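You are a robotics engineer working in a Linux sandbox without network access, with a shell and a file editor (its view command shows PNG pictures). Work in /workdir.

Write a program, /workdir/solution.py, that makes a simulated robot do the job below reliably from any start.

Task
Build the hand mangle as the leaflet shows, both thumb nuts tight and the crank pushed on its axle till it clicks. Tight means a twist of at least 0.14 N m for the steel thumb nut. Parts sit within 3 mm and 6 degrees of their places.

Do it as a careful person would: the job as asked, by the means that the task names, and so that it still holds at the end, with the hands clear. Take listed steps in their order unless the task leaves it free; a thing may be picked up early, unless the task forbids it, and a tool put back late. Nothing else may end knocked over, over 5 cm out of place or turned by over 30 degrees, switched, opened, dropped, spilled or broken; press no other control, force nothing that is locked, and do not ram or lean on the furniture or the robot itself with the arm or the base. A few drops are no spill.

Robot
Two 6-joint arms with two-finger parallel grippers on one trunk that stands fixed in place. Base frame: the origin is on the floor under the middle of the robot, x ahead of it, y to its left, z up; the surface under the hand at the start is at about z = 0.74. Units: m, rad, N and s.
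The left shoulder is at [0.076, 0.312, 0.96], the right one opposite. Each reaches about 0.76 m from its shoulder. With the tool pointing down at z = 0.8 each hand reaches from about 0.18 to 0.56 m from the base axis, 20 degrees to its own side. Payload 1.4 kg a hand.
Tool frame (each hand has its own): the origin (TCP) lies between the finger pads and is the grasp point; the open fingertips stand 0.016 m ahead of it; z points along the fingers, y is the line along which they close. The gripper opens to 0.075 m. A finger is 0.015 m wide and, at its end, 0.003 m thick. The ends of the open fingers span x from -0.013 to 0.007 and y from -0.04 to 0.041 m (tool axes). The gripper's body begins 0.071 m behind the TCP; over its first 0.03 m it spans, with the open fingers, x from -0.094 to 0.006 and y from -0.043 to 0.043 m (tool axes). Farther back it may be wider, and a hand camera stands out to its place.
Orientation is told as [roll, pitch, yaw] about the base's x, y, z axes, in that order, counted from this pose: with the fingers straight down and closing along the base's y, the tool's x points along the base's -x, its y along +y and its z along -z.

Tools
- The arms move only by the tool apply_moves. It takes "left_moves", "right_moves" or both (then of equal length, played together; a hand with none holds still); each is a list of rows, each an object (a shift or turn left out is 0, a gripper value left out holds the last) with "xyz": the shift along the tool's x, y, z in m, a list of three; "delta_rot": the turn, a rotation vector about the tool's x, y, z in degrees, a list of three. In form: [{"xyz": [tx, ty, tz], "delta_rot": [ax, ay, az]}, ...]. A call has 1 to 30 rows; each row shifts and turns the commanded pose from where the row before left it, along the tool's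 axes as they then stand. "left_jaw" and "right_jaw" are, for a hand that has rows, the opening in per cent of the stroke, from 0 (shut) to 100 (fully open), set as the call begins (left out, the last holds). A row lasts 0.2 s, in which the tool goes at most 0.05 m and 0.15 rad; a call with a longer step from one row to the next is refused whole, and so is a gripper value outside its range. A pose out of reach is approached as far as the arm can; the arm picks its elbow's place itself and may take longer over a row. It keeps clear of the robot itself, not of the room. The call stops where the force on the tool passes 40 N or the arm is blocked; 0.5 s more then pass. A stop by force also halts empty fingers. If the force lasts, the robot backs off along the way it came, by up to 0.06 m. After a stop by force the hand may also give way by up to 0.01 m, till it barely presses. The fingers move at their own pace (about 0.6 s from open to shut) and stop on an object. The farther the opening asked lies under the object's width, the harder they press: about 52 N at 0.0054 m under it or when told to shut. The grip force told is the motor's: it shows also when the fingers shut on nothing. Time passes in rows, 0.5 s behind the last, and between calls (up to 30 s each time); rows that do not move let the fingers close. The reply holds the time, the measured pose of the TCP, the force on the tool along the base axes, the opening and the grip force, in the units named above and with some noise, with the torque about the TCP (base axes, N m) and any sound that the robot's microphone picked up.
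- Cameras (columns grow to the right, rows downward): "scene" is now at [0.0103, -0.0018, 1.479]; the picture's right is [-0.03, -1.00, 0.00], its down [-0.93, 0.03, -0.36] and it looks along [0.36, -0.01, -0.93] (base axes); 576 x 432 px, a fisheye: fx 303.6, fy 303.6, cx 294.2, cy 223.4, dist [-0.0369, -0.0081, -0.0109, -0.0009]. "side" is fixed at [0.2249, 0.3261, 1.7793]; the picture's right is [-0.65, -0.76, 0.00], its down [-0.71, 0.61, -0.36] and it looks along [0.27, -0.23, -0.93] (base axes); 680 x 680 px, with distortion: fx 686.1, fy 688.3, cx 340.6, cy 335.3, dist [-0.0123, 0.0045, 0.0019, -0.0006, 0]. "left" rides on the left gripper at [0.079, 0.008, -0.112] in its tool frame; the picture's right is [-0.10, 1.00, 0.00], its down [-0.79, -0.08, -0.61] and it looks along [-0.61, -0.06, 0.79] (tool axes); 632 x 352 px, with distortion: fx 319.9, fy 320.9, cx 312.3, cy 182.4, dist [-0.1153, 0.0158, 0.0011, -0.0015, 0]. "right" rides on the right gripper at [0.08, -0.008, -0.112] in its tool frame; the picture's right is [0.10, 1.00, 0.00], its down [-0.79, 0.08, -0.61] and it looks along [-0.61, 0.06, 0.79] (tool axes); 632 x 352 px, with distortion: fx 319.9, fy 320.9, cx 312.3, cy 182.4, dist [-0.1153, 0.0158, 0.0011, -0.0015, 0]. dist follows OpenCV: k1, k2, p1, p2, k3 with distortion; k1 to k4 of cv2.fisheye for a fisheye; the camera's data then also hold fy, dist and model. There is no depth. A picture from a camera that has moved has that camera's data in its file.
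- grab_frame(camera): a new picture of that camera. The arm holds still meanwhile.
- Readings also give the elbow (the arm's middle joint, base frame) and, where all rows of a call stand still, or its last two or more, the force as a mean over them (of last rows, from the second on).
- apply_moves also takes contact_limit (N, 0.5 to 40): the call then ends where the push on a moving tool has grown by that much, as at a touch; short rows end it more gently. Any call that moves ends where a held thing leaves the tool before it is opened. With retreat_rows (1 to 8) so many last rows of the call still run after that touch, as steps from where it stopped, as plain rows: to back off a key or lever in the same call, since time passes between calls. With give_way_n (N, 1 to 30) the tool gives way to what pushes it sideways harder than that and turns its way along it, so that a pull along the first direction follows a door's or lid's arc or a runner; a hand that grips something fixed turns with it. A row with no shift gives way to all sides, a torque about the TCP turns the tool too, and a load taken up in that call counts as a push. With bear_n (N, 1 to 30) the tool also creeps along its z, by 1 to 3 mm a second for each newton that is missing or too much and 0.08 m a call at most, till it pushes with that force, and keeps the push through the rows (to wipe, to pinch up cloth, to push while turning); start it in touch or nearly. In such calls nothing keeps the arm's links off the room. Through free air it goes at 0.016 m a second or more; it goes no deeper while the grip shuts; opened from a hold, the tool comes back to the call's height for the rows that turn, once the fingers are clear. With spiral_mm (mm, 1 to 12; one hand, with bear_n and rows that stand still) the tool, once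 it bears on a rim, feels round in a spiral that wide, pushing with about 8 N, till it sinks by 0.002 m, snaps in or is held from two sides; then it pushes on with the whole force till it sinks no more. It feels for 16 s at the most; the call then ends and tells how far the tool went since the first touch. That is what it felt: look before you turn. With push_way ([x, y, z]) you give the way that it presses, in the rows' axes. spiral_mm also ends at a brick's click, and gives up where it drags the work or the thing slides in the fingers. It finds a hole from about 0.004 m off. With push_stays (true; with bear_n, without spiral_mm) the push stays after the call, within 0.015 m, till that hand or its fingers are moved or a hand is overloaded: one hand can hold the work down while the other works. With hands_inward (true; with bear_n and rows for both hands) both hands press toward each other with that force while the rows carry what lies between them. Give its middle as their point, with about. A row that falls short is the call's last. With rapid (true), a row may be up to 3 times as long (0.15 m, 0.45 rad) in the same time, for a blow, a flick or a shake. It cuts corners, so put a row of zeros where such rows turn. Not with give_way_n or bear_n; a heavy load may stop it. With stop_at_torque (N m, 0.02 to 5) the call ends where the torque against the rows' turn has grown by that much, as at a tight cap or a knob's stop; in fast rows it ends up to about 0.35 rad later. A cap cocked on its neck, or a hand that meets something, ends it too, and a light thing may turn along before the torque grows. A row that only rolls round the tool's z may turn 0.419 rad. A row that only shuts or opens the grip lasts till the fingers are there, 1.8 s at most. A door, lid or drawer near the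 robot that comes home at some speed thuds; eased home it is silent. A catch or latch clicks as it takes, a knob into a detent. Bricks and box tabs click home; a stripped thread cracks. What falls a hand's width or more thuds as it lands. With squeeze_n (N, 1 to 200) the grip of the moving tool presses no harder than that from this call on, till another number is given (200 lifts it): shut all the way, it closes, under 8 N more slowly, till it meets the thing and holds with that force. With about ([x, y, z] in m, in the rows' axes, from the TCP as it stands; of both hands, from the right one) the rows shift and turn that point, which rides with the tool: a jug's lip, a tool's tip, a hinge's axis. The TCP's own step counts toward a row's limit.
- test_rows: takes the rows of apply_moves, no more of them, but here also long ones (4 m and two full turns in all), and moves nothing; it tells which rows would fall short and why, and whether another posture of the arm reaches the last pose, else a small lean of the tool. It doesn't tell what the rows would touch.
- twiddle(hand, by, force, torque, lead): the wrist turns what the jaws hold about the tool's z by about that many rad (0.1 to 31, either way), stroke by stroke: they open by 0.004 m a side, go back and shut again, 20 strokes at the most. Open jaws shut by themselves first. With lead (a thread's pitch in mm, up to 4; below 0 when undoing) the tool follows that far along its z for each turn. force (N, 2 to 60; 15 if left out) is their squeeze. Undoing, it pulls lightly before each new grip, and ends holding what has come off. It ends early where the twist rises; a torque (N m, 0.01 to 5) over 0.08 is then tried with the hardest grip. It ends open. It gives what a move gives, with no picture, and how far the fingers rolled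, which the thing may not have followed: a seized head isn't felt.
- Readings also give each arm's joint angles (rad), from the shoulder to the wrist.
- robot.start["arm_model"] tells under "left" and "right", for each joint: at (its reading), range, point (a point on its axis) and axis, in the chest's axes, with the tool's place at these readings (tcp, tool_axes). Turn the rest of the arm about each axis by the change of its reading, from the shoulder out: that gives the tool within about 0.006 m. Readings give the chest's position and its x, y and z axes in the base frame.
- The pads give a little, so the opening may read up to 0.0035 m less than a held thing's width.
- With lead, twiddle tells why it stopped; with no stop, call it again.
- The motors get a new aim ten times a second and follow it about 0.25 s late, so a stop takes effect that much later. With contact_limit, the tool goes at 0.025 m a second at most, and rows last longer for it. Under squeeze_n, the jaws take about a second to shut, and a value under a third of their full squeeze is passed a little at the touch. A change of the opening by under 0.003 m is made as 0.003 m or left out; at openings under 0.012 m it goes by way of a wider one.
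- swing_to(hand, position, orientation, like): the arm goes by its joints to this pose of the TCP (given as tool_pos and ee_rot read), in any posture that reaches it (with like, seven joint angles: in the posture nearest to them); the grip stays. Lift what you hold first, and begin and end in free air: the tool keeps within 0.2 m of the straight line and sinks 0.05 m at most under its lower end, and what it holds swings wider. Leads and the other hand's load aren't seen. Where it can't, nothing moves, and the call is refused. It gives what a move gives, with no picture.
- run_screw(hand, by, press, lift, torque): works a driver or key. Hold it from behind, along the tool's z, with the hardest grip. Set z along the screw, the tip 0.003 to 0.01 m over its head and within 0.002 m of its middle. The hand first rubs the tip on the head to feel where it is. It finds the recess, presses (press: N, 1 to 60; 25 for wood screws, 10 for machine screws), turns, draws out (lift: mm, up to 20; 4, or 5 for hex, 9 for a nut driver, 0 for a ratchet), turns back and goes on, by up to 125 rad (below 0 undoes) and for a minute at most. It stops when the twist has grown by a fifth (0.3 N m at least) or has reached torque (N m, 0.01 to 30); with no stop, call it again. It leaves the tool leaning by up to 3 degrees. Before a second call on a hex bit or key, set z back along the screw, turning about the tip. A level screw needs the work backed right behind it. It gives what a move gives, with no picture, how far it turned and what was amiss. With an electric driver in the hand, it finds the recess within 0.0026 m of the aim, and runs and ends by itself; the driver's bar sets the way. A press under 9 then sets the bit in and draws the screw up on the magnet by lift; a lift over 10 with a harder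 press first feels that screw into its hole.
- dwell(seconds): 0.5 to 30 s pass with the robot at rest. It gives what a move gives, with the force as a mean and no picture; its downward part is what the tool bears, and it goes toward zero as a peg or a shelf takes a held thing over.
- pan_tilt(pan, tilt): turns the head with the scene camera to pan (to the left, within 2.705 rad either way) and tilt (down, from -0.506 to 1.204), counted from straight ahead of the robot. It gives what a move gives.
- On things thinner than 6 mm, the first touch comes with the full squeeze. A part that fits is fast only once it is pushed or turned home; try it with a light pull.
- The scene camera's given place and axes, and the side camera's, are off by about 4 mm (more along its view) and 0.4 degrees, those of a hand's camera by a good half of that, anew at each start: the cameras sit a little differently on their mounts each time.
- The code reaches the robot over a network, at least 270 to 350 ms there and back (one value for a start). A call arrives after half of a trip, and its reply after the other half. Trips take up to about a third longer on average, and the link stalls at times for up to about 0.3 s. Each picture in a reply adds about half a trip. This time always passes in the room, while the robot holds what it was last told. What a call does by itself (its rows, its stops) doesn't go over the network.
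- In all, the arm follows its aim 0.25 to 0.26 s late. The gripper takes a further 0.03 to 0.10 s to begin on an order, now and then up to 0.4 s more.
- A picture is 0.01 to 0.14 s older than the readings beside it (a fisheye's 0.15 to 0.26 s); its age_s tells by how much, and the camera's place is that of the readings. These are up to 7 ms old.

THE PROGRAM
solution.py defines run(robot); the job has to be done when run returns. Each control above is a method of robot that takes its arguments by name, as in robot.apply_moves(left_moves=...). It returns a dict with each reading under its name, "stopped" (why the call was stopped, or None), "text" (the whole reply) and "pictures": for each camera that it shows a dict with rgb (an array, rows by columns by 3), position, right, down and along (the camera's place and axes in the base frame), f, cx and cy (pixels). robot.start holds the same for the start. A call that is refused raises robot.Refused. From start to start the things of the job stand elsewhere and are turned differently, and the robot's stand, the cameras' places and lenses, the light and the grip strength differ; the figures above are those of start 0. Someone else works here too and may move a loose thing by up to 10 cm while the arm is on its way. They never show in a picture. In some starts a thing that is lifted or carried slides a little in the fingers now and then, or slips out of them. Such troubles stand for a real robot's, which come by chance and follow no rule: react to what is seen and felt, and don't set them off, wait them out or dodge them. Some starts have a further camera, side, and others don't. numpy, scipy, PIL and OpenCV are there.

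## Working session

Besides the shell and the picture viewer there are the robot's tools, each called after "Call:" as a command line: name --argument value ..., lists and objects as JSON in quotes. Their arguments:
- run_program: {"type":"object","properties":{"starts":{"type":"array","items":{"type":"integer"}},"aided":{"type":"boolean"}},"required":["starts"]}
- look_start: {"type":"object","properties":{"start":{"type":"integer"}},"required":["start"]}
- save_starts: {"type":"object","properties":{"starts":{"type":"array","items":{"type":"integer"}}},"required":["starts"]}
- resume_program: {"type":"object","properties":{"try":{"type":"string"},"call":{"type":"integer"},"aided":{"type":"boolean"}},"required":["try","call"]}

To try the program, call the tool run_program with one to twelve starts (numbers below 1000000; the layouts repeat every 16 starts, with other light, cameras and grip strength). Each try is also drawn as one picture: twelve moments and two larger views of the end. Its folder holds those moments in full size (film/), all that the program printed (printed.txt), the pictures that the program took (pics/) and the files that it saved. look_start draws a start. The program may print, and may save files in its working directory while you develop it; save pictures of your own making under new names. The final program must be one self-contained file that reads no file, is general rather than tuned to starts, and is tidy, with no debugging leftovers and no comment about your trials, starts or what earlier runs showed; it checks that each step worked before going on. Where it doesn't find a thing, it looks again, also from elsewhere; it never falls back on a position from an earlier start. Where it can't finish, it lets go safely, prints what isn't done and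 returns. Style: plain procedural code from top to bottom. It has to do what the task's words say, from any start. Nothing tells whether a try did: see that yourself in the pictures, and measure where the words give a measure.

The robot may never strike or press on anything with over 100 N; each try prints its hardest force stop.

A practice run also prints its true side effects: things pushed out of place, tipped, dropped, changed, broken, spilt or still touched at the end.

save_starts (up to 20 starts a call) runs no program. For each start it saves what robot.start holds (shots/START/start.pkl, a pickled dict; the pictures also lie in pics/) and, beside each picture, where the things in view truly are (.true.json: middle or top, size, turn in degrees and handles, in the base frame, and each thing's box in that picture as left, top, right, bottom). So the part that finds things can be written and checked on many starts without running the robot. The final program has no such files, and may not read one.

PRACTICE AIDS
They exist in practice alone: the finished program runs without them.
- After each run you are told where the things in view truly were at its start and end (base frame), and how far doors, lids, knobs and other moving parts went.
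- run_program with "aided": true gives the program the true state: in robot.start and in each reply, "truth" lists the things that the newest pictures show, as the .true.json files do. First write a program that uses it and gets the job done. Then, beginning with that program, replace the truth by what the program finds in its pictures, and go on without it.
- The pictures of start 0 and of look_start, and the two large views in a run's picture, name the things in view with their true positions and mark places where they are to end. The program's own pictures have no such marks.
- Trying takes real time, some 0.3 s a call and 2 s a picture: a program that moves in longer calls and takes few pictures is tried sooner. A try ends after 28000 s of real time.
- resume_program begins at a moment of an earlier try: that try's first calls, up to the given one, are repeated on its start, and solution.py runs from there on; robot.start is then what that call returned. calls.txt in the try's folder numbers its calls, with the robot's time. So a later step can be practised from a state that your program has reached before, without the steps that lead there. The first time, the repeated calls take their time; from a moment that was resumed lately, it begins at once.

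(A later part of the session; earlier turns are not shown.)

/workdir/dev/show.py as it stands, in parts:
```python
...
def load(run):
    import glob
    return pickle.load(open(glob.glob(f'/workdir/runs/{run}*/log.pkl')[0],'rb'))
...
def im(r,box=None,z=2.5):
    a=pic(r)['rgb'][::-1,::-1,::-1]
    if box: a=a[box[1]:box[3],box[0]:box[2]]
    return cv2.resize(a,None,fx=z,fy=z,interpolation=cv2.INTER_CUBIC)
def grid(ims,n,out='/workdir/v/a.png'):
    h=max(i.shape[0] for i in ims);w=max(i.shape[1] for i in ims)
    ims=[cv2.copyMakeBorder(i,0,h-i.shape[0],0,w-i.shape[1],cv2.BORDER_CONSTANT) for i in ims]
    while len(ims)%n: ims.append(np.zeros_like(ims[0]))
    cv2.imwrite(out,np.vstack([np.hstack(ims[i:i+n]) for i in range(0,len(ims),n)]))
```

View /workdir/start0/pics/000_side.png

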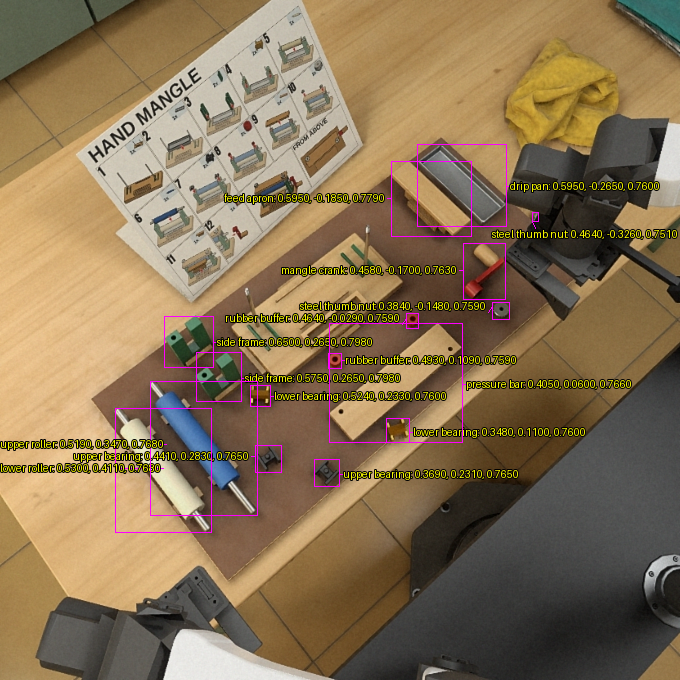

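View /workdir/start0/pics/000_scene.png

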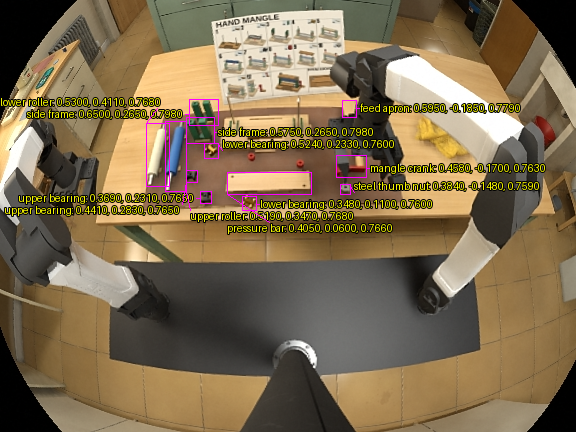

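```bash
cd /workdir; cat dev/tools_truth.py dev/show.py dev/exp_lib.py dev/e3.py; ls runs runs/*; python3 dev/tools_truth.py | head -60
```

```text
import json,glob,pickle,numpy as np
def truth(s):
    out=[]
    for f in glob.glob(f'shots/{s}/pics/*.true.json'):
        for t in json.load(open(f))['things']:
            if not any(o['name']==t['name'] and o['centre']==t['centre'] for o in out): out.append(t)
    return sorted(out,key=lambda t:(t['name'],t['centre'][1]))
if __name__=='__main__':
  for s in range(16):
    d=pickle.load(open(f'shots/{s}/start.pkl','rb'))
    print('START',s,d['left_tool_pos'],d['right_tool_pos'],d['chest position'],d['head pan, tilt'],list(d['pictures']))
    print('  '+'; '.join(f"{t['name'].replace('steel thumb ','').replace('rubber ','').replace('mangle ','')} {t['centre']} y{t['yaw']:.0f}"+(f" t{t['tilt']}" if t['tilt'] else '') for t in truth(s)))
import pickle,numpy as np,cv2,sys
def load(run):
    import glob
    return pickle.load(open(glob.glob(f'/workdir/runs/{run}*/log.pkl')[0],'rb'))
def pic(r): return list(r['pictures'].values())[0]
def im(r,box=None,z=2.5):
    a=pic(r)['rgb'][::-1,::-1,::-1]
    if box: a=a[box[1]:box[3],box[0]:box[2]]
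    return cv2.resize(a,None,fx=z,fy=z,interpolation=cv2.INTER_CUBIC)
def grid(ims,n,out='/workdir/v/a.png'):
    h=max(i.shape[0] for i in ims);w=max(i.shape[1] for i in ims)
    ims=[cv2.copyMakeBorder(i,0,h-i.shape[0],0,w-i.shape[1],cv2.BORDER_CONSTANT) for i in ims]
    while len(ims)%n: ims.append(np.zeros_like(ims[0]))
    cv2.imwrite(out,np.vstack([np.hstack(ims[i:i+n]) for i in range(0,len(ims),n)]))
import json, pickle, cv2
CAM_P={'left':np.array([0.079,0.008,-0.112]),'right':np.array([0.08,-0.008,-0.112])}
def _o(M):
    u,s,vt=np.linalg.svd(np.array(M,float).T); return u@vt
CAM_R={'left':_o([[-0.10,1,0],[-0.79,-0.08,-0.61],[-0.61,-0.06,0.79]]),'right':_o([[0.10,1,0],[-0.79,0.08,-0.61],[-0.61,0.06,0.79]])}
def view_pose(hand,target,dist,az,el,roll=0,up=0):
    az,el=np.radians(az),np.radians(el)
    al=np.array([np.cos(az)*np.cos(el),np.sin(az)*np.cos(el),-np.sin(el)])
    rt=np.array([-np.sin(az),np.cos(az),0]);dn=np.cross(al,rt)
    R=np.c_[rt,dn,al]@rz(np.radians(roll))@rx(-np.radians(up))@CAM_R[hand].T
    return np.array(target)-dist*al-R@CAM_P[hand],R
LOG=[]
def keep(name,r):
    LOG.append((name,r))
    pickle.dump(LOG,open('log.pkl','wb'))
def swing(robot,hand,p,R):
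    return robot.swing_to(hand=hand,position=[float(x) for x in p],orientation=[float(x) for x in R2rpy(R)])
CMD={}
def P4(R,p):
    T=np.eye(4);T[:3,:3]=R;T[:3,3]=p;return T
def jrows(hand,qs):
    rows=[];T=P4(*fk(hand,CMD[hand])[::-1])
    for q in qs:
        N=P4(*fk(hand,q)[::-1]);D=np.linalg.inv(T)@N;T=N
        rows.append({'xyz':D[:3,3].tolist(),'delta_rot':Rot.from_matrix(D[:3,:3]).as_rotvec(degrees=True).tolist()})
    CMD[hand]=np.array(qs[-1]);return rows
def play(robot,hand,qs,**k):
    for i in range(0,len(qs),30):
        r=robot.apply_moves(**{hand+'_moves':jrows(hand,qs[i:i+30])},**k)
        if r['stopped']: print('STOPPED',r['stopped'])
    r['cmd']={h:v.copy() for h,v in CMD.items()}
    return r
def jline(hand,q0,q1,v=0.03,w=0.1):
    s=np.linspace(0,1,11);F=[fk(hand,q0+(q1-q0)*t) for t in s]
    n=max(max(np.linalg.norm(a[0]-b[0])/v,np.linalg.norm(Rot.from_matrix(a[1].T@b[1]).as_rotvec())/w) for a,b in zip(F,F[1:]))
    n=max(1,int(np.ceil(n*10)));return [q0+(q1-q0)*(i+1)/n for i in range(n)]
def home(robot,hand):
    p=np.array([0.3,0.35*SIDE[hand],1.0]);R=ry(-0.2)@R_DOWN
    r=swing(robot,hand,p,R);CMD[hand]=ik(hand,p,R)[0];return r
def via(robot,hand,p,R,zs=0.96,**k):
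    q=CMD[hand];qs=[];p0,R0=fk(hand,q)
    for pp,RR in ((p0,R0),(p,R)):
        up=np.array([pp[0],pp[1],max(pp[2],zs)])
        for _ in range(30):
            qq,m,rr=ik(hand,up,RR)
            if m>0.02 and rr>0.004: break
            up[:2]+=(np.array([0.06,0.3*SIDE[hand]])-up[:2])*0.015
        qs+=jline(hand,q,qq);q=qq
    qs+=jline(hand,q,ik(hand,p,R)[0],0.02)
    return play(robot,hand,qs+[qs[-1]]*3,**k)
def shoot(robot,name,r,cams):
    r=dict(r);r['pictures']={}
    for c in cams:
        g=robot.grab_frame(camera=c);r['pictures'].update(g['pictures']);r['truth']=g.get('truth')
    keep(name,r)
V=[('left','b1',[0.58,0.1,0.77],0.28,-20,40,0,14),
('left','b2',[0.58,0.08,0.77],0.28,-60,42,0,16),
('left','b3',[0.58,0.12,0.77],0.30,10,42,0,16),
('left','b4',[0.58,0.1,0.77],0.28,-40,45,-30,16),
('left','b5',[0.58,0.12,0.78],0.26,-10,50,40,14),
('left','b6',[0.55,0.06,0.78],0.2,-30,25,0,18),
('left','b7',[0.5,0.2,0.76],0.32,-30,62,0,14),
('left','b8',[0.45,0.15,0.76],0.3,-80,55,0,14),
('left','stud',[0.618,0.16,0.895],0.11,-30,10,0,20),
('left','stud2',[0.618,0.16,0.895],0.11,-10,30,0,22),
('left','ub1',[0.369,0.231,0.765],0.125,-30,35,0,23),
('left','ub2',[0.369,0.231,0.765],0.125,-85,30,0,23),
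('left','ub3',[0.441,0.283,0.765],0.145,-10,55,0,23),
('left','ub4',[0.441,0.283,0.765],0.125,-50,28,0,23),
('left','lb1',[0.348,0.11,0.76],0.125,-25,28,0,23),
('left','lb2',[0.348,0.11,0.76],0.145,-70,45,0,23),
('left','lb3',[0.348,0.11,0.76],0.125,-110,30,0,23),
('left','bu1',[0.493,0.109,0.759],0.14,-40,35,0,23),
('left','ro1',[0.40,0.35,0.768],0.125,-60,40,0,23),
('left','ro2',[0.40,0.35,0.768],0.125,20,25,0,23),
('left','ro3',[0.52,0.38,0.768],0.24,-75,50,0,15),
('left','home',[0.45,0.5,0.74],0.3,0,55),
('right','b1',[0.58,0.02,0.77],0.28,25,38,0,14),
('right','b2',[0.58,0.04,0.77],0.28,65,40,0,16),
('right','b3',[0.57,-0.03,0.77],0.30,0,40,0,16),
('right','b4',[0.56,0.02,0.77],0.28,45,42,30,16),
('right','b5',[0.56,-0.03,0.78],0.26,15,45,-40,14),
('right','b6',[0.55,0.04,0.78],0.2,40,25,0,18),
('right','b7',[0.48,-0.1,0.76],0.32,20,62,0,14),
('right','b8',[0.45,-0.05,0.76],0.3,80,55,0,14),
('right','ap1',[0.595,-0.22,0.77],0.24,0,45,0,18),
('right','ap2',[0.595,-0.22,0.77],0.22,-50,38,0,20),
('right','ap3',[0.595,-0.22,0.77],0.22,55,38,0,20),
('right','cr1',[0.44,-0.15,0.763],0.125,0,28,0,23),
('right','cr2',[0.458,-0.17,0.763],0.14,-50,40,0,22),
('right','cr3',[0.458,-0.17,0.763],0.14,85,40,0,22),
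('right','cr4',[0.458,-0.17,0.763],0.165,10,65,0,20),
('right','nu1',[0.384,-0.148,0.759],0.125,30,28,0,23),
('right','nu2',[0.464,-0.326,0.751],0.145,-20,32,0,23),
('right','nu3',[0.464,-0.326,0.751],0.15,-75,40,0,23),
('right','bar',[0.405,0.0,0.766],0.17,30,28,0,22),
('right','home',[0.45,-0.5,0.74],0.3,0,55)]
def run(robot):
    keep('start',robot.start)
    for h in SIDE: home(robot,h)
    for hand,name,*a in V:
        p,R=view_pose(hand,*a)
        q,m,rr=ik(hand,p,R)
        if m<0.03 or rr<0.005: print('skip',name); continue
        shoot(robot,hand[0]+'_'+name,via(robot,hand,p,R),[hand])
        if name=='home':
            for j in (60,30,0,100):
                shoot(robot,f'{hand[0]}_jaw{j}',play(robot,hand,[CMD[hand]]*4,**{hand+'_jaw':j}),[hand])
    p=np.array([0.42,0.12,1.0])
    for i,R in enumerate((ry(-0.5)@R_DOWN,rz(-1.57)@ry(-0.5)@R_DOWN,rz(-0.8)@ry(-0.5)@R_DOWN)):
        via(robot,'left',p,R)
        r=via(robot,'right',*view_pose('right',[0.37,0.12,1.07],0.33,85,0,0,12))
        shoot(robot,f'hand{i}',r,['right','scene'])
runs:
002_start0
003_start0
004_start0
005_start0
005_start3
005_start5
006_start0
006_start3
006_start5

runs/002_start0:
calls.txt
film
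film.png
log.pkl
pics
printed.txt
solution.py

runs/003_start0:
calls.txt
film
film.png
log.pkl
pics
printed.txt
solution.py

runs/004_start0:
calls.txt
film
film.png
log.pkl
pics
printed.txt
solution.py

runs/005_start0:
calls.txt
film
film.png
pics
printed.txt
solution.py

runs/005_start3:
calls.txt
film
film.png
pics
printed.txt
solution.py

runs/005_start5:
calls.txt
film
film.png
pics
printed.txt
solution.py

runs/006_start0:
calls.txt
film
film.png
log.pkl
pics
printed.txt
solution.py

runs/006_start3:
calls.txt
film
film.png
log.pkl
pics
printed.txt
solution.py

runs/006_start5:
calls.txt
film
film.png
log.pkl
pics
printed.txt
solution.py
START 0 [0.2538, 0.4744, 0.9701] [0.299, -0.1423, 0.9739] [-0.0001, 0.0002, 0.9599] [-0.031, 1.201] ['scene', 'right', 'left', 'side']
  drip pan [0.595, -0.265, 0.76] y0; feed apron [0.595, -0.185, 0.779] y0; lower bearing [0.348, 0.11, 0.76] y-114; lower bearing [0.524, 0.233, 0.76] y48; lower roller [0.53, 0.411, 0.768] y-90 t90; crank [0.458, -0.17, 0.763] y-90 t90; pressure bar [0.405, 0.06, 0.766] y-90; buffer [0.464, -0.029, 0.759] y147; buffer [0.493, 0.109, 0.759] y-171; side frame [0.65, 0.265, 0.798] y0; side frame [0.575, 0.265, 0.798] y0; nut [0.464, -0.326, 0.751] y-114 t53; nut [0.384, -0.148, 0.759] y179; upper bearing [0.369, 0.231, 0.765] y-175; upper bearing [0.441, 0.283, 0.765] y85; upper roller [0.519, 0.347, 0.768] y-90 t90
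START 1 [0.2753, 0.4397, 0.9714] [0.3432, -0.1992, 0.974] [-0.0001, -0.0001, 0.9599] [-0.227, 1.201] ['scene', 'right', 'left', 'side']
  drip pan [0.595, -0.365, 0.76] y0; feed apron [0.592, -0.233, 0.779] y163; lower bearing [0.484, 0.047, 0.76] y-165; lower bearing [0.333, 0.089, 0.756] y104 t42; lower roller [0.53, 0.311, 0.768] y-90 t90; crank [0.458, -0.27, 0.763] y-90 t90; pressure bar [0.405, -0.04, 0.766] y-90; buffer [0.654, -0.435, 0.748] y138; buffer [0.428, -0.345, 0.759] y119; side frame [0.65, 0.165, 0.798] y0; side frame [0.575, 0.165, 0.798] y0; nut [0.466, -0.399, 0.759] y-27; nut [0.428, -0.19, 0.759] y-26; upper bearing [0.347, -0.155, 0.765] y-168; upper bearing [0.524, 0.193, 0.765] y47; upper roller [0.519, 0.247, 0.768] y-90 t90
START 2 [0.2804, 0.4323, 0.9916] [0.2757, -0.1859, 1.0319] [-0.0001, 0.0, 0.9599] [0.204, 0.71] ['scene', 'right', 'left', 'side']
  drip pan [0.689, -0.38, 0.76] y-26; feed apron [0.595, -0.285, 0.779] y0; lower bearing [0.334, 0.143, 0.755] y-99 t40; lower bearing [0.355, 0.223, 0.76] y-58; lower roller [0.53, 0.311, 0.768] y-90 t90; crank [0.458, -0.27, 0.763] y-90 t90; pressure bar [0.405, -0.04, 0.766] y-90; buffer [0.536, -0.414, 0.759] y-135; buffer [0.477, 0.081, 0.759] y-118; side frame [0.65, 0.165, 0.798] y0; side frame [0.575, 0.165, 0.798] y0; nut [0.405, -0.342, 0.759] y61; nut [0.328, -0.31, 0.752] y94 t90; upper bearing [0.332, -0.092, 0.759] y53 t34; upper bearing [0.329, -0.043, 0.758] y8 t29; upper roller [0.519, 0.247, 0.768] y-90 t90
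START 3 [0.3009, 0.145, 1.0096] [0.3133, -0.1105, 0.9739] [-0.0001, -0.0002, 0.9599] [-0.129, 1.004] ['scene', 'right', 'left', 'side']
  drip pan [0.511, -0.351, 0.76] y99; feed apron [0.642, -0.292, 0.779] y41; lower bearing [0.485, 0.204, 0.76] y82; lower bearing [0.312, 0.323, 0.76] y-64; lower roller [0.48, 0.361, 0.768] y-90 t90; crank [0.408, -0.22, 0.763] y-90 t90; pressure bar [0.355, 0.01, 0.766] y-90; buffer [0.266, -0.149, 0.748] y68 t180; buffer [0.296, 0.078, 0.759] y68; side frame [0.6, 0.215, 0.798] y0; side frame [0.525, 0.215, 0.798] y0; nut [0.391, -0.349, 0.759] y50; nut [0.47, -0.156, 0.759] y-5; upper bearing [0.438, 0.067, 0.765] y-130; upper bearing [0.422, 0.239, 0.765] y-62; upper roller [0.469, 0.297, 0.768] y-90 t90
START 4 [0.2624, 0.0669, 0.9758] [0.291, -0.1607, 0.9734] [-0.0001, -0.0001, 0.9602] [0.208, 1.201] ['scene', 'right', 'left', 'side']
  drip pan [0.631, -0.392, 0.76] y-172; feed apron [0.624, -0.266, 0.779] y89; lower bearing [0.426, 0.042, 0.76] y31; lower bearing [0.284, 0.057, 0.755] y144 t39; lower roller [0.48, 0.311, 0.768] y-90 t90; crank [0.408, -0.27, 0.763] y-90 t90; pressure bar [0.355, -0.04, 0.766] y-90; buffer [0.43, -0.429, 0.748] y-16; buffer [0.428, -0.126, 0.759] y101; side frame [0.6, 0.165, 0.798] y0; side frame [0.525, 0.165, 0.798] y0; nut [0.297, -0.197, 0.759] y129; nut [0.492, -0.188, 0.759] y94; upper bearing [0.445, 0.198, 0.765] y-170; upper bearing [0.313, 0.237, 0.765] y82; upper roller [0.469, 0.247, 0.768] y-90 t90
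START 5 [0.2696, 0.4522, 1.0193] [0.2963, -0.1493, 1.0251] [0.0001, -0.0, 0.9599] [0.286, 1.194] ['scene', 'right', 'left', 'side']
  drip pan [0.607, -0.343, 0.76] y1; feed apron [0.545, -0.235, 0.779] y0; lower bearing [0.297, 0.051, 0.76] y176; lower bearing [0.393, 0.151, 0.76] y9; lower roller [0.48, 0.361, 0.768] y-90 t90; crank [0.408, -0.22, 0.763] y-90 t90; pressure bar [0.355, 0.01, 0.766] y-90; buffer [0.275, -0.304, 0.748] y91; buffer [0.377, -0.302, 0.759] y47; side frame [0.6, 0.215, 0.798] y0; side frame [0.525, 0.215, 0.798] y0; nut [0.279, -0.167, 0.752] y-88 t90; nut [0.284, -0.104, 0.751] y-155 t54; upper bearing [0.368, 0.224, 0.765] y-7; upper bearing [0.27, 0.237, 0.754] y26; upper roller [0.469, 0.297, 0.768] y-90 t90
START 6 [0.2943, 0.4169, 0.9713] [0.3091, -0.2451, 0.9739] [-0.0, -0.0002, 0.9601] [-0.234, 1.045] ['scene', 'right', 'left', 'side']
  drip pan [0.642, -0.454, 0.76] y-147; feed apron [0.587, -0.29, 0.779] y-9; lower bearing [0.473, -0.173, 0.76] y-164; lower bearing [0.347, -0.033, 0.76] y-88; lower roller [0.53, 0.261, 0.768] y-90 t90; crank [0.458, -0.32, 0.763] y-90 t90; pressure bar [0.405, -0.09, 0.766] y-90; buffer [0.517, -0.384, 0.759] y-29; buffer [0.333, -0.316, 0.748] y129; side frame [0.65, 0.115, 0.798] y0; side frame [0.575, 0.115, 0.798] y0; nut [0.407, -0.48, 0.752] y180 t90; nut [0.456, -0.451, 0.759] y175; upper bearing [0.464, -0.043, 0.765] y18; upper bearing [0.507, 0.137, 0.765] y-89; upper roller [0.519, 0.197, 0.768] y-90 t90
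START 7 [0.3147, 0.101, 0.976] [0.2541, -0.4697, 1.0072] [0.0001, -0.0, 0.9601] [0.229, 1.201] ['scene', 'right', 'left', 'side']
  drip pan [0.545, -0.315, 0.76] y0; feed apron [0.545, -0.235, 0.779] y0; lower bearing [0.415, 0.108, 0.76] y-150; lower bearing [0.348, 0.195, 0.76] y12; lower roller [0.48, 0.361, 0.768] y-90 t90; crank [0.408, -0.22, 0.763] y-90 t90; pressure bar [0.355, 0.01, 0.766] y-90; buffer [0.341, -0.251, 0.759] y14; buffer [0.395, -0.128, 0.759] y-1; side frame [0.6, 0.215, 0.798] y0; side frame [0.525, 0.215, 0.798] y0; nut [0.381, -0.358, 0.759] y159; nut [0.48, -0.183, 0.759] y-69; upper bearing [0.298, -0.038, 0.765] y-26; upper bearing [0.413, 0.063, 0.765] y91; upper roller [0.469, 0.297, 0.768] y-90 t90
START 8 [0.3378, 0.2061, 0.9733] [0.2648, -0.0706, 0.9736] [-0.0, 0.0001, 0.96] [0.452, 0.979] ['scene', 'right', 'left', 'side']
  drip pan [0.556, -0.294, 0.76] y-158; feed apron [0.624, -0.125, 0.779] y-23; lower bearing [0.348, 0.099, 0.76] y134; lower bearing [0.325, 0.222, 0.749] y100; lower roller [0.53, 0.411, 0.768] y-90 t90; crank [0.458, -0.17, 0.763] y-90 t90; pressure bar [0.405, 0.06, 0.766] y-90; buffer [0.352, -0.211, 0.759] y-77; buffer [0.455, -0.025, 0.759] y176; side frame [0.65, 0.265, 0.798] y0; side frame [0.575, 0.265, 0.798] y0; nut [0.415, -0.274, 0.759] y-76; nut [0.329, 0.008, 0.748] y-70; upper bearing [0.406, 0.241, 0.765] y-85; upper bearing [0.332, 0.332, 0.759] y-124 t34; upper roller [0.519, 0.347, 0.768] y-90 t90
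START 9 [0.3021, 0.1357, 0.974] [0.2985, -0.1455, 0.996] [-0.0001, -0.0002, 0.9601] [0.124, 1.152] ['scene', 'right', 'left', 'side']
  drip pan [0.514, -0.315, 0.76] y-4; feed apron [0.545, -0.235, 0.779] y0; lower bearing [0.484, 0.209, 0.76] y-121; lower bearing [0.31, 0.305, 0.76] y-108; lower roller [0.48, 0.361, 0.768] y-90 t90; crank [0.408, -0.22, 0.763] y-90 t90; pressure bar [0.355, 0.01, 0.766] y-90; buffer [0.279, -0.097, 0.748] y-115; buffer [0.429, 0.055, 0.759] y114; side frame [0.6, 0.215, 0.798] y0; side frame [0.525, 0.215, 0.798] y0; nut [0.279, -0.352, 0.748] y99; nut [0.433, -0.081, 0.759] y-38; upper bearing [0.286, 0.18, 0.759] y-90 t50; upper bearing [0.296, 0.255, 0.765] y-160; upper roller [0.469, 0.297, 0.768] y-90 t90
START 10 [0.2956, 0.1535, 0.9742] [0.3112, -0.132, 0.9796] [0.0001, 0.0, 0.9599] [0.281, 0.991] ['scene', 'right', 'left', 'side']
  drip pan [0.565, -0.347, 0.76] y35; feed apron [0.545, -0.235, 0.779] y0; lower bearing [0.435, -0.007, 0.76] y6; lower bearing [0.31, 0.328, 0.76] y13; lower roller [0.48, 0.361, 0.768] y-90 t90; crank [0.408, -0.22, 0.763] y-90 t90; pressure bar [0.355, 0.01, 0.766] y-90; buffer [0.28, -0.071, 0.749] y97 t82; buffer [0.275, 0.049, 0.748] y142; side frame [0.6, 0.215, 0.798] y0; side frame [0.525, 0.215, 0.798] y0; nut [0.394, -0.329, 0.759] y18; nut [0.282, -0.266, 0.751] y52 t45; upper bearing [0.299, -0.145, 0.765] y6; upper bearing [0.301, 0.137, 0.765] y3; upper roller [0.469, 0.297, 0.768] y-90 t90
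START 11 [0.3145, 0.1031, 0.9746] [0.2899, -0.1623, 0.9733] [-0.0002, 0.0, 0.96] [-0.108, 1.201] ['scene', 'right', 'left', 'side']
  drip pan [0.548, -0.405, 0.76] y-76; feed apron [0.545, -0.285, 0.779] y0; lower bearing [0.279, 0.007, 0.749] y6; lower bearing [0.483, 0.182, 0.76] y18; lower roller [0.48, 0.311, 0.768] y-90 t90; crank [0.408, -0.27, 0.763] y-90 t90; pressure bar [0.355, -0.04, 0.766] y-90; buffer [0.404, -0.359, 0.759] y-2; buffer [0.284, -0.125, 0.748] y-145; side frame [0.6, 0.165, 0.798] y0; side frame [0.525, 0.165, 0.798] y0; nut [0.281, -0.323, 0.751] y100 t45; nut [0.41, -0.151, 0.759] y166; upper bearing [0.437, 0.002, 0.765] y-131; upper bearing [0.276, 0.143, 0.758] y-133 t29; upper roller [0.469, 0.247, 0.768] y-90 t90
START 12 [0.3364, 0.2059, 0.9736] [0.2638, -0.072, 0.9734] [-0.0, 0.0001, 0.9599] [0.216, 0.794] ['scene', 'right', 'left', 'side']
  drip pan [0.637, -0.307, 0.76] y-125; feed apron [0.595, -0.185, 0.779] y0; lower bearing [0.397, 0.249, 0.76] y-58; lower bearing [0.349, 0.26, 0.76] y-99; lower roller [0.53, 0.411, 0.768] y-90 t90; crank [0.458, -0.17, 0.763] y-90 t90; pressure bar [0.405, 0.06, 0.766] y-90; buffer [0.423, -0.33, 0.749] y-162 t82; buffer [0.462, 0.166, 0.759] y-99; side frame [0.65, 0.265, 0.798] y0; side frame [0.575, 0.265, 0.798] y0; nut [0.452, -0.278, 0.759] y120; nut [0.382, -0.275, 0.759] y170; upper bearing [0.346, 0.011, 0.765] y174; upper bearing [0.331, 0.126, 0.759] y-142 t34; upper roller [0.519, 0.347, 0.768] y-90 t90
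START 13 [0.3107, 0.1217, 0.9756] [0.2678, -0.4517, 0.9897] [0.0001, -0.0, 0.96] [0.543, 0.967] ['scene', 'right', 'left', 'side']
  drip pan [0.555, -0.279, 0.76] y-166; feed apron [0.545, -0.185, 0.779] y0; lower bearing [0.414, 0.022, 0.76] y-118; lower bearing [0.431, 0.089, 0.76] y-85; lower roller [0.48, 0.411, 0.768] y-90 t90; crank [0.408, -0.17, 0.763] y-90 t90; pressure bar [0.355, 0.06, 0.766] y-90; buffer [0.306, -0.184, 0.759] y18; buffer [0.448, -0.102, 0.759] y-16; side frame [0.6, 0.265, 0.798] y0; side frame [0.525, 0.265, 0.798] y0; nut [0.414, -0.265, 0.759] y-71; nut [0.338, -0.133, 0.759] y152; upper bearing [0.282, 0.116, 0.759] y148 t34; upper bearing [0.386, 0.293, 0.765] y-149; upper roller [0.469, 0.347, 0.768] y-90 t90
START 14 [0.314, 0.1181, 0.974] [0.2952, -0.1541, 1.0092] [-0.0002, -0.0002, 0.9601] [-0.34, 1.148] ['scene', 'right', 'left', 'side']
  drip pan [0.662, -0.384, 0.76] y-160; feed apron [0.582, -0.214, 0.779] y5; lower bearing [0.469, -0.09, 0.76] y-88; lower bearing [0.326, 0.087, 0.754] y39 t27; lower roller [0.53, 0.311, 0.768] y-90 t90; crank [0.458, -0.27, 0.763] y-90 t90; pressure bar [0.405, -0.04, 0.766] y-90; buffer [0.369, -0.231, 0.759] y31; buffer [0.483, 0.071, 0.759] y173; side frame [0.65, 0.165, 0.798] y0; side frame [0.575, 0.165, 0.798] y0; nut [0.499, -0.367, 0.759] y-80; nut [0.33, -0.149, 0.751] y119 t45; upper bearing [0.359, 0.18, 0.765] y-7; upper bearing [0.333, 0.232, 0.759] y-102 t34; upper roller [0.519, 0.247, 0.768] y-90 t90
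START 15 [0.3161, 0.0982, 0.9734] [0.2967, -0.1519, 0.9731] [-0.0001, 0.0001, 0.96] [-0.159, 1.018] ['scene', 'right', 'left', 'side']
  drip pan [0.545, -0.315, 0.76] y0; feed apron [0.545, -0.235, 0.779] y0; lower bearing [0.301, 0.245, 0.76] y-38; lower bearing [0.285, 0.289, 0.756] y-153 t44; lower roller [0.48, 0.361, 0.768] y-90 t90; crank [0.408, -0.22, 0.763] y-90 t90; pressure bar [0.355, 0.01, 0.766] y-90; buffer [0.431, -0.314, 0.759] y-56; buffer [0.274, -0.267, 0.749] y61 t98; side frame [0.6, 0.215, 0.798] y0; side frame [0.525, 0.215, 0.798] y0; nut [0.332, -0.382, 0.748] y109; nut [0.375, -0.319, 0.759] y-94; upper bearing [0.276, -0.009, 0.754] y-7; upper bearing [0.424, 0.068, 0.765] y173; upper roller [0.469, 0.297, 0.768] y-90 t90
```

```bash
cd /workdir; ls v; python3 -c "
import sys;sys.path.insert(0,'dev')
from show import *
for run in ('002','003','004'):
    L=load(run);print(run,[n for n,r in L])
"; cat runs/004_start0/calls.txt | head -20; nproc; free -m
```

```text
a.png
b.png
002 ['start', 'up', 'leaf1', 'leaf2', 'base1', 'frames', 'frames2', 'rollers', 'rollers2', 'ub', 'lb', 'home', 'up', 'leaf5', 'base2', 'apron', 'apron2', 'crank', 'crank2', 'nut', 'bar', 'home']
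003 ['start', 'swing', 'dwell', 'dwell', 'zero', 'zero', '1+1', '1+1', '1+1', '1+1', '1+1', '1-1', '1-1', '1-1', '1-1', '1-1', '1-1', '1-1', '1-1', '2+1', '2+1', '2+1', '2+1', '2+1', '2-1', '2-1', '2-1', '2-1', '2-1', '2-1', '2-1', '2-1', 'jaw50', 'jaw20', 'jaw0', 'jaw100']
004 ['start', 'l_b1', 'l_b2', 'l_b3', 'l_b4', 'l_b5', 'l_b6', 'l_b7', 'l_b8', 'l_stud', 'l_stud2', 'l_ub1', 'l_ub2', 'l_ub3', 'l_ub4', 'l_lb1', 'l_lb2', 'l_lb3', 'l_bu1', 'l_ro1', 'l_ro2', 'l_ro3', 'l_home', 'l_jaw60', 'l_jaw30', 'l_jaw0', 'l_jaw100', 'r_b1', 'r_b2', 'r_b3', 'r_b4', 'r_b5', 'r_b6', 'r_b7', 'r_b8', 'r_ap1', 'r_ap2', 'r_ap3', 'r_cr1', 'r_cr2', 'r_cr3', 'r_cr4', 'r_nu1', 'r_nu2', 'r_nu3', 'r_bar', 'r_home', 'r_jaw60', 'r_jaw30', 'r_jaw0', 'r_jaw100', 'hand0', 'hand1', 'hand2']
1 1.2 s swing_to
2 2.7 s swing_to
3 7.5 s apply_moves
4 7.8 s grab_frame
5 12.4 s apply_moves
6 12.8 s grab_frame
7 18.2 s apply_moves
8 18.5 s grab_frame
9 22.7 s apply_moves
10 23.0 s grab_frame
11 28.0 s apply_moves
12 28.4 s grab_frame
13 33.6 s apply_moves
14 33.9 s grab_frame
15 38.5 s apply_moves
16 38.8 s grab_frame
17 43.0 s apply_moves
18 43.3 s grab_frame
19 48.5 s apply_moves
20 48.9 s grab_frame
2
               total        used        free      shared  buff/cache   available
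Mem:            3984         355        3520          13         326        3629
Swap:              0           0           0
```

```bash
cd /workdir; python3 -c "
import sys;sys.path.insert(0,'dev')
from show import *
L=dict(load('002'))
grid([im(L[k],z=2.2) for k in ('leaf1','leaf2','leaf5')],1)
L=dict(load('004'))
grid([im(L[k],z=1.1) for k in ('l_b1','l_b7','l_b8','l_ub1','r_b1','r_ap1','r_cr4','r_nu2')],2,'/workdir/v/b.png')
"
```

```text
(no output)
```

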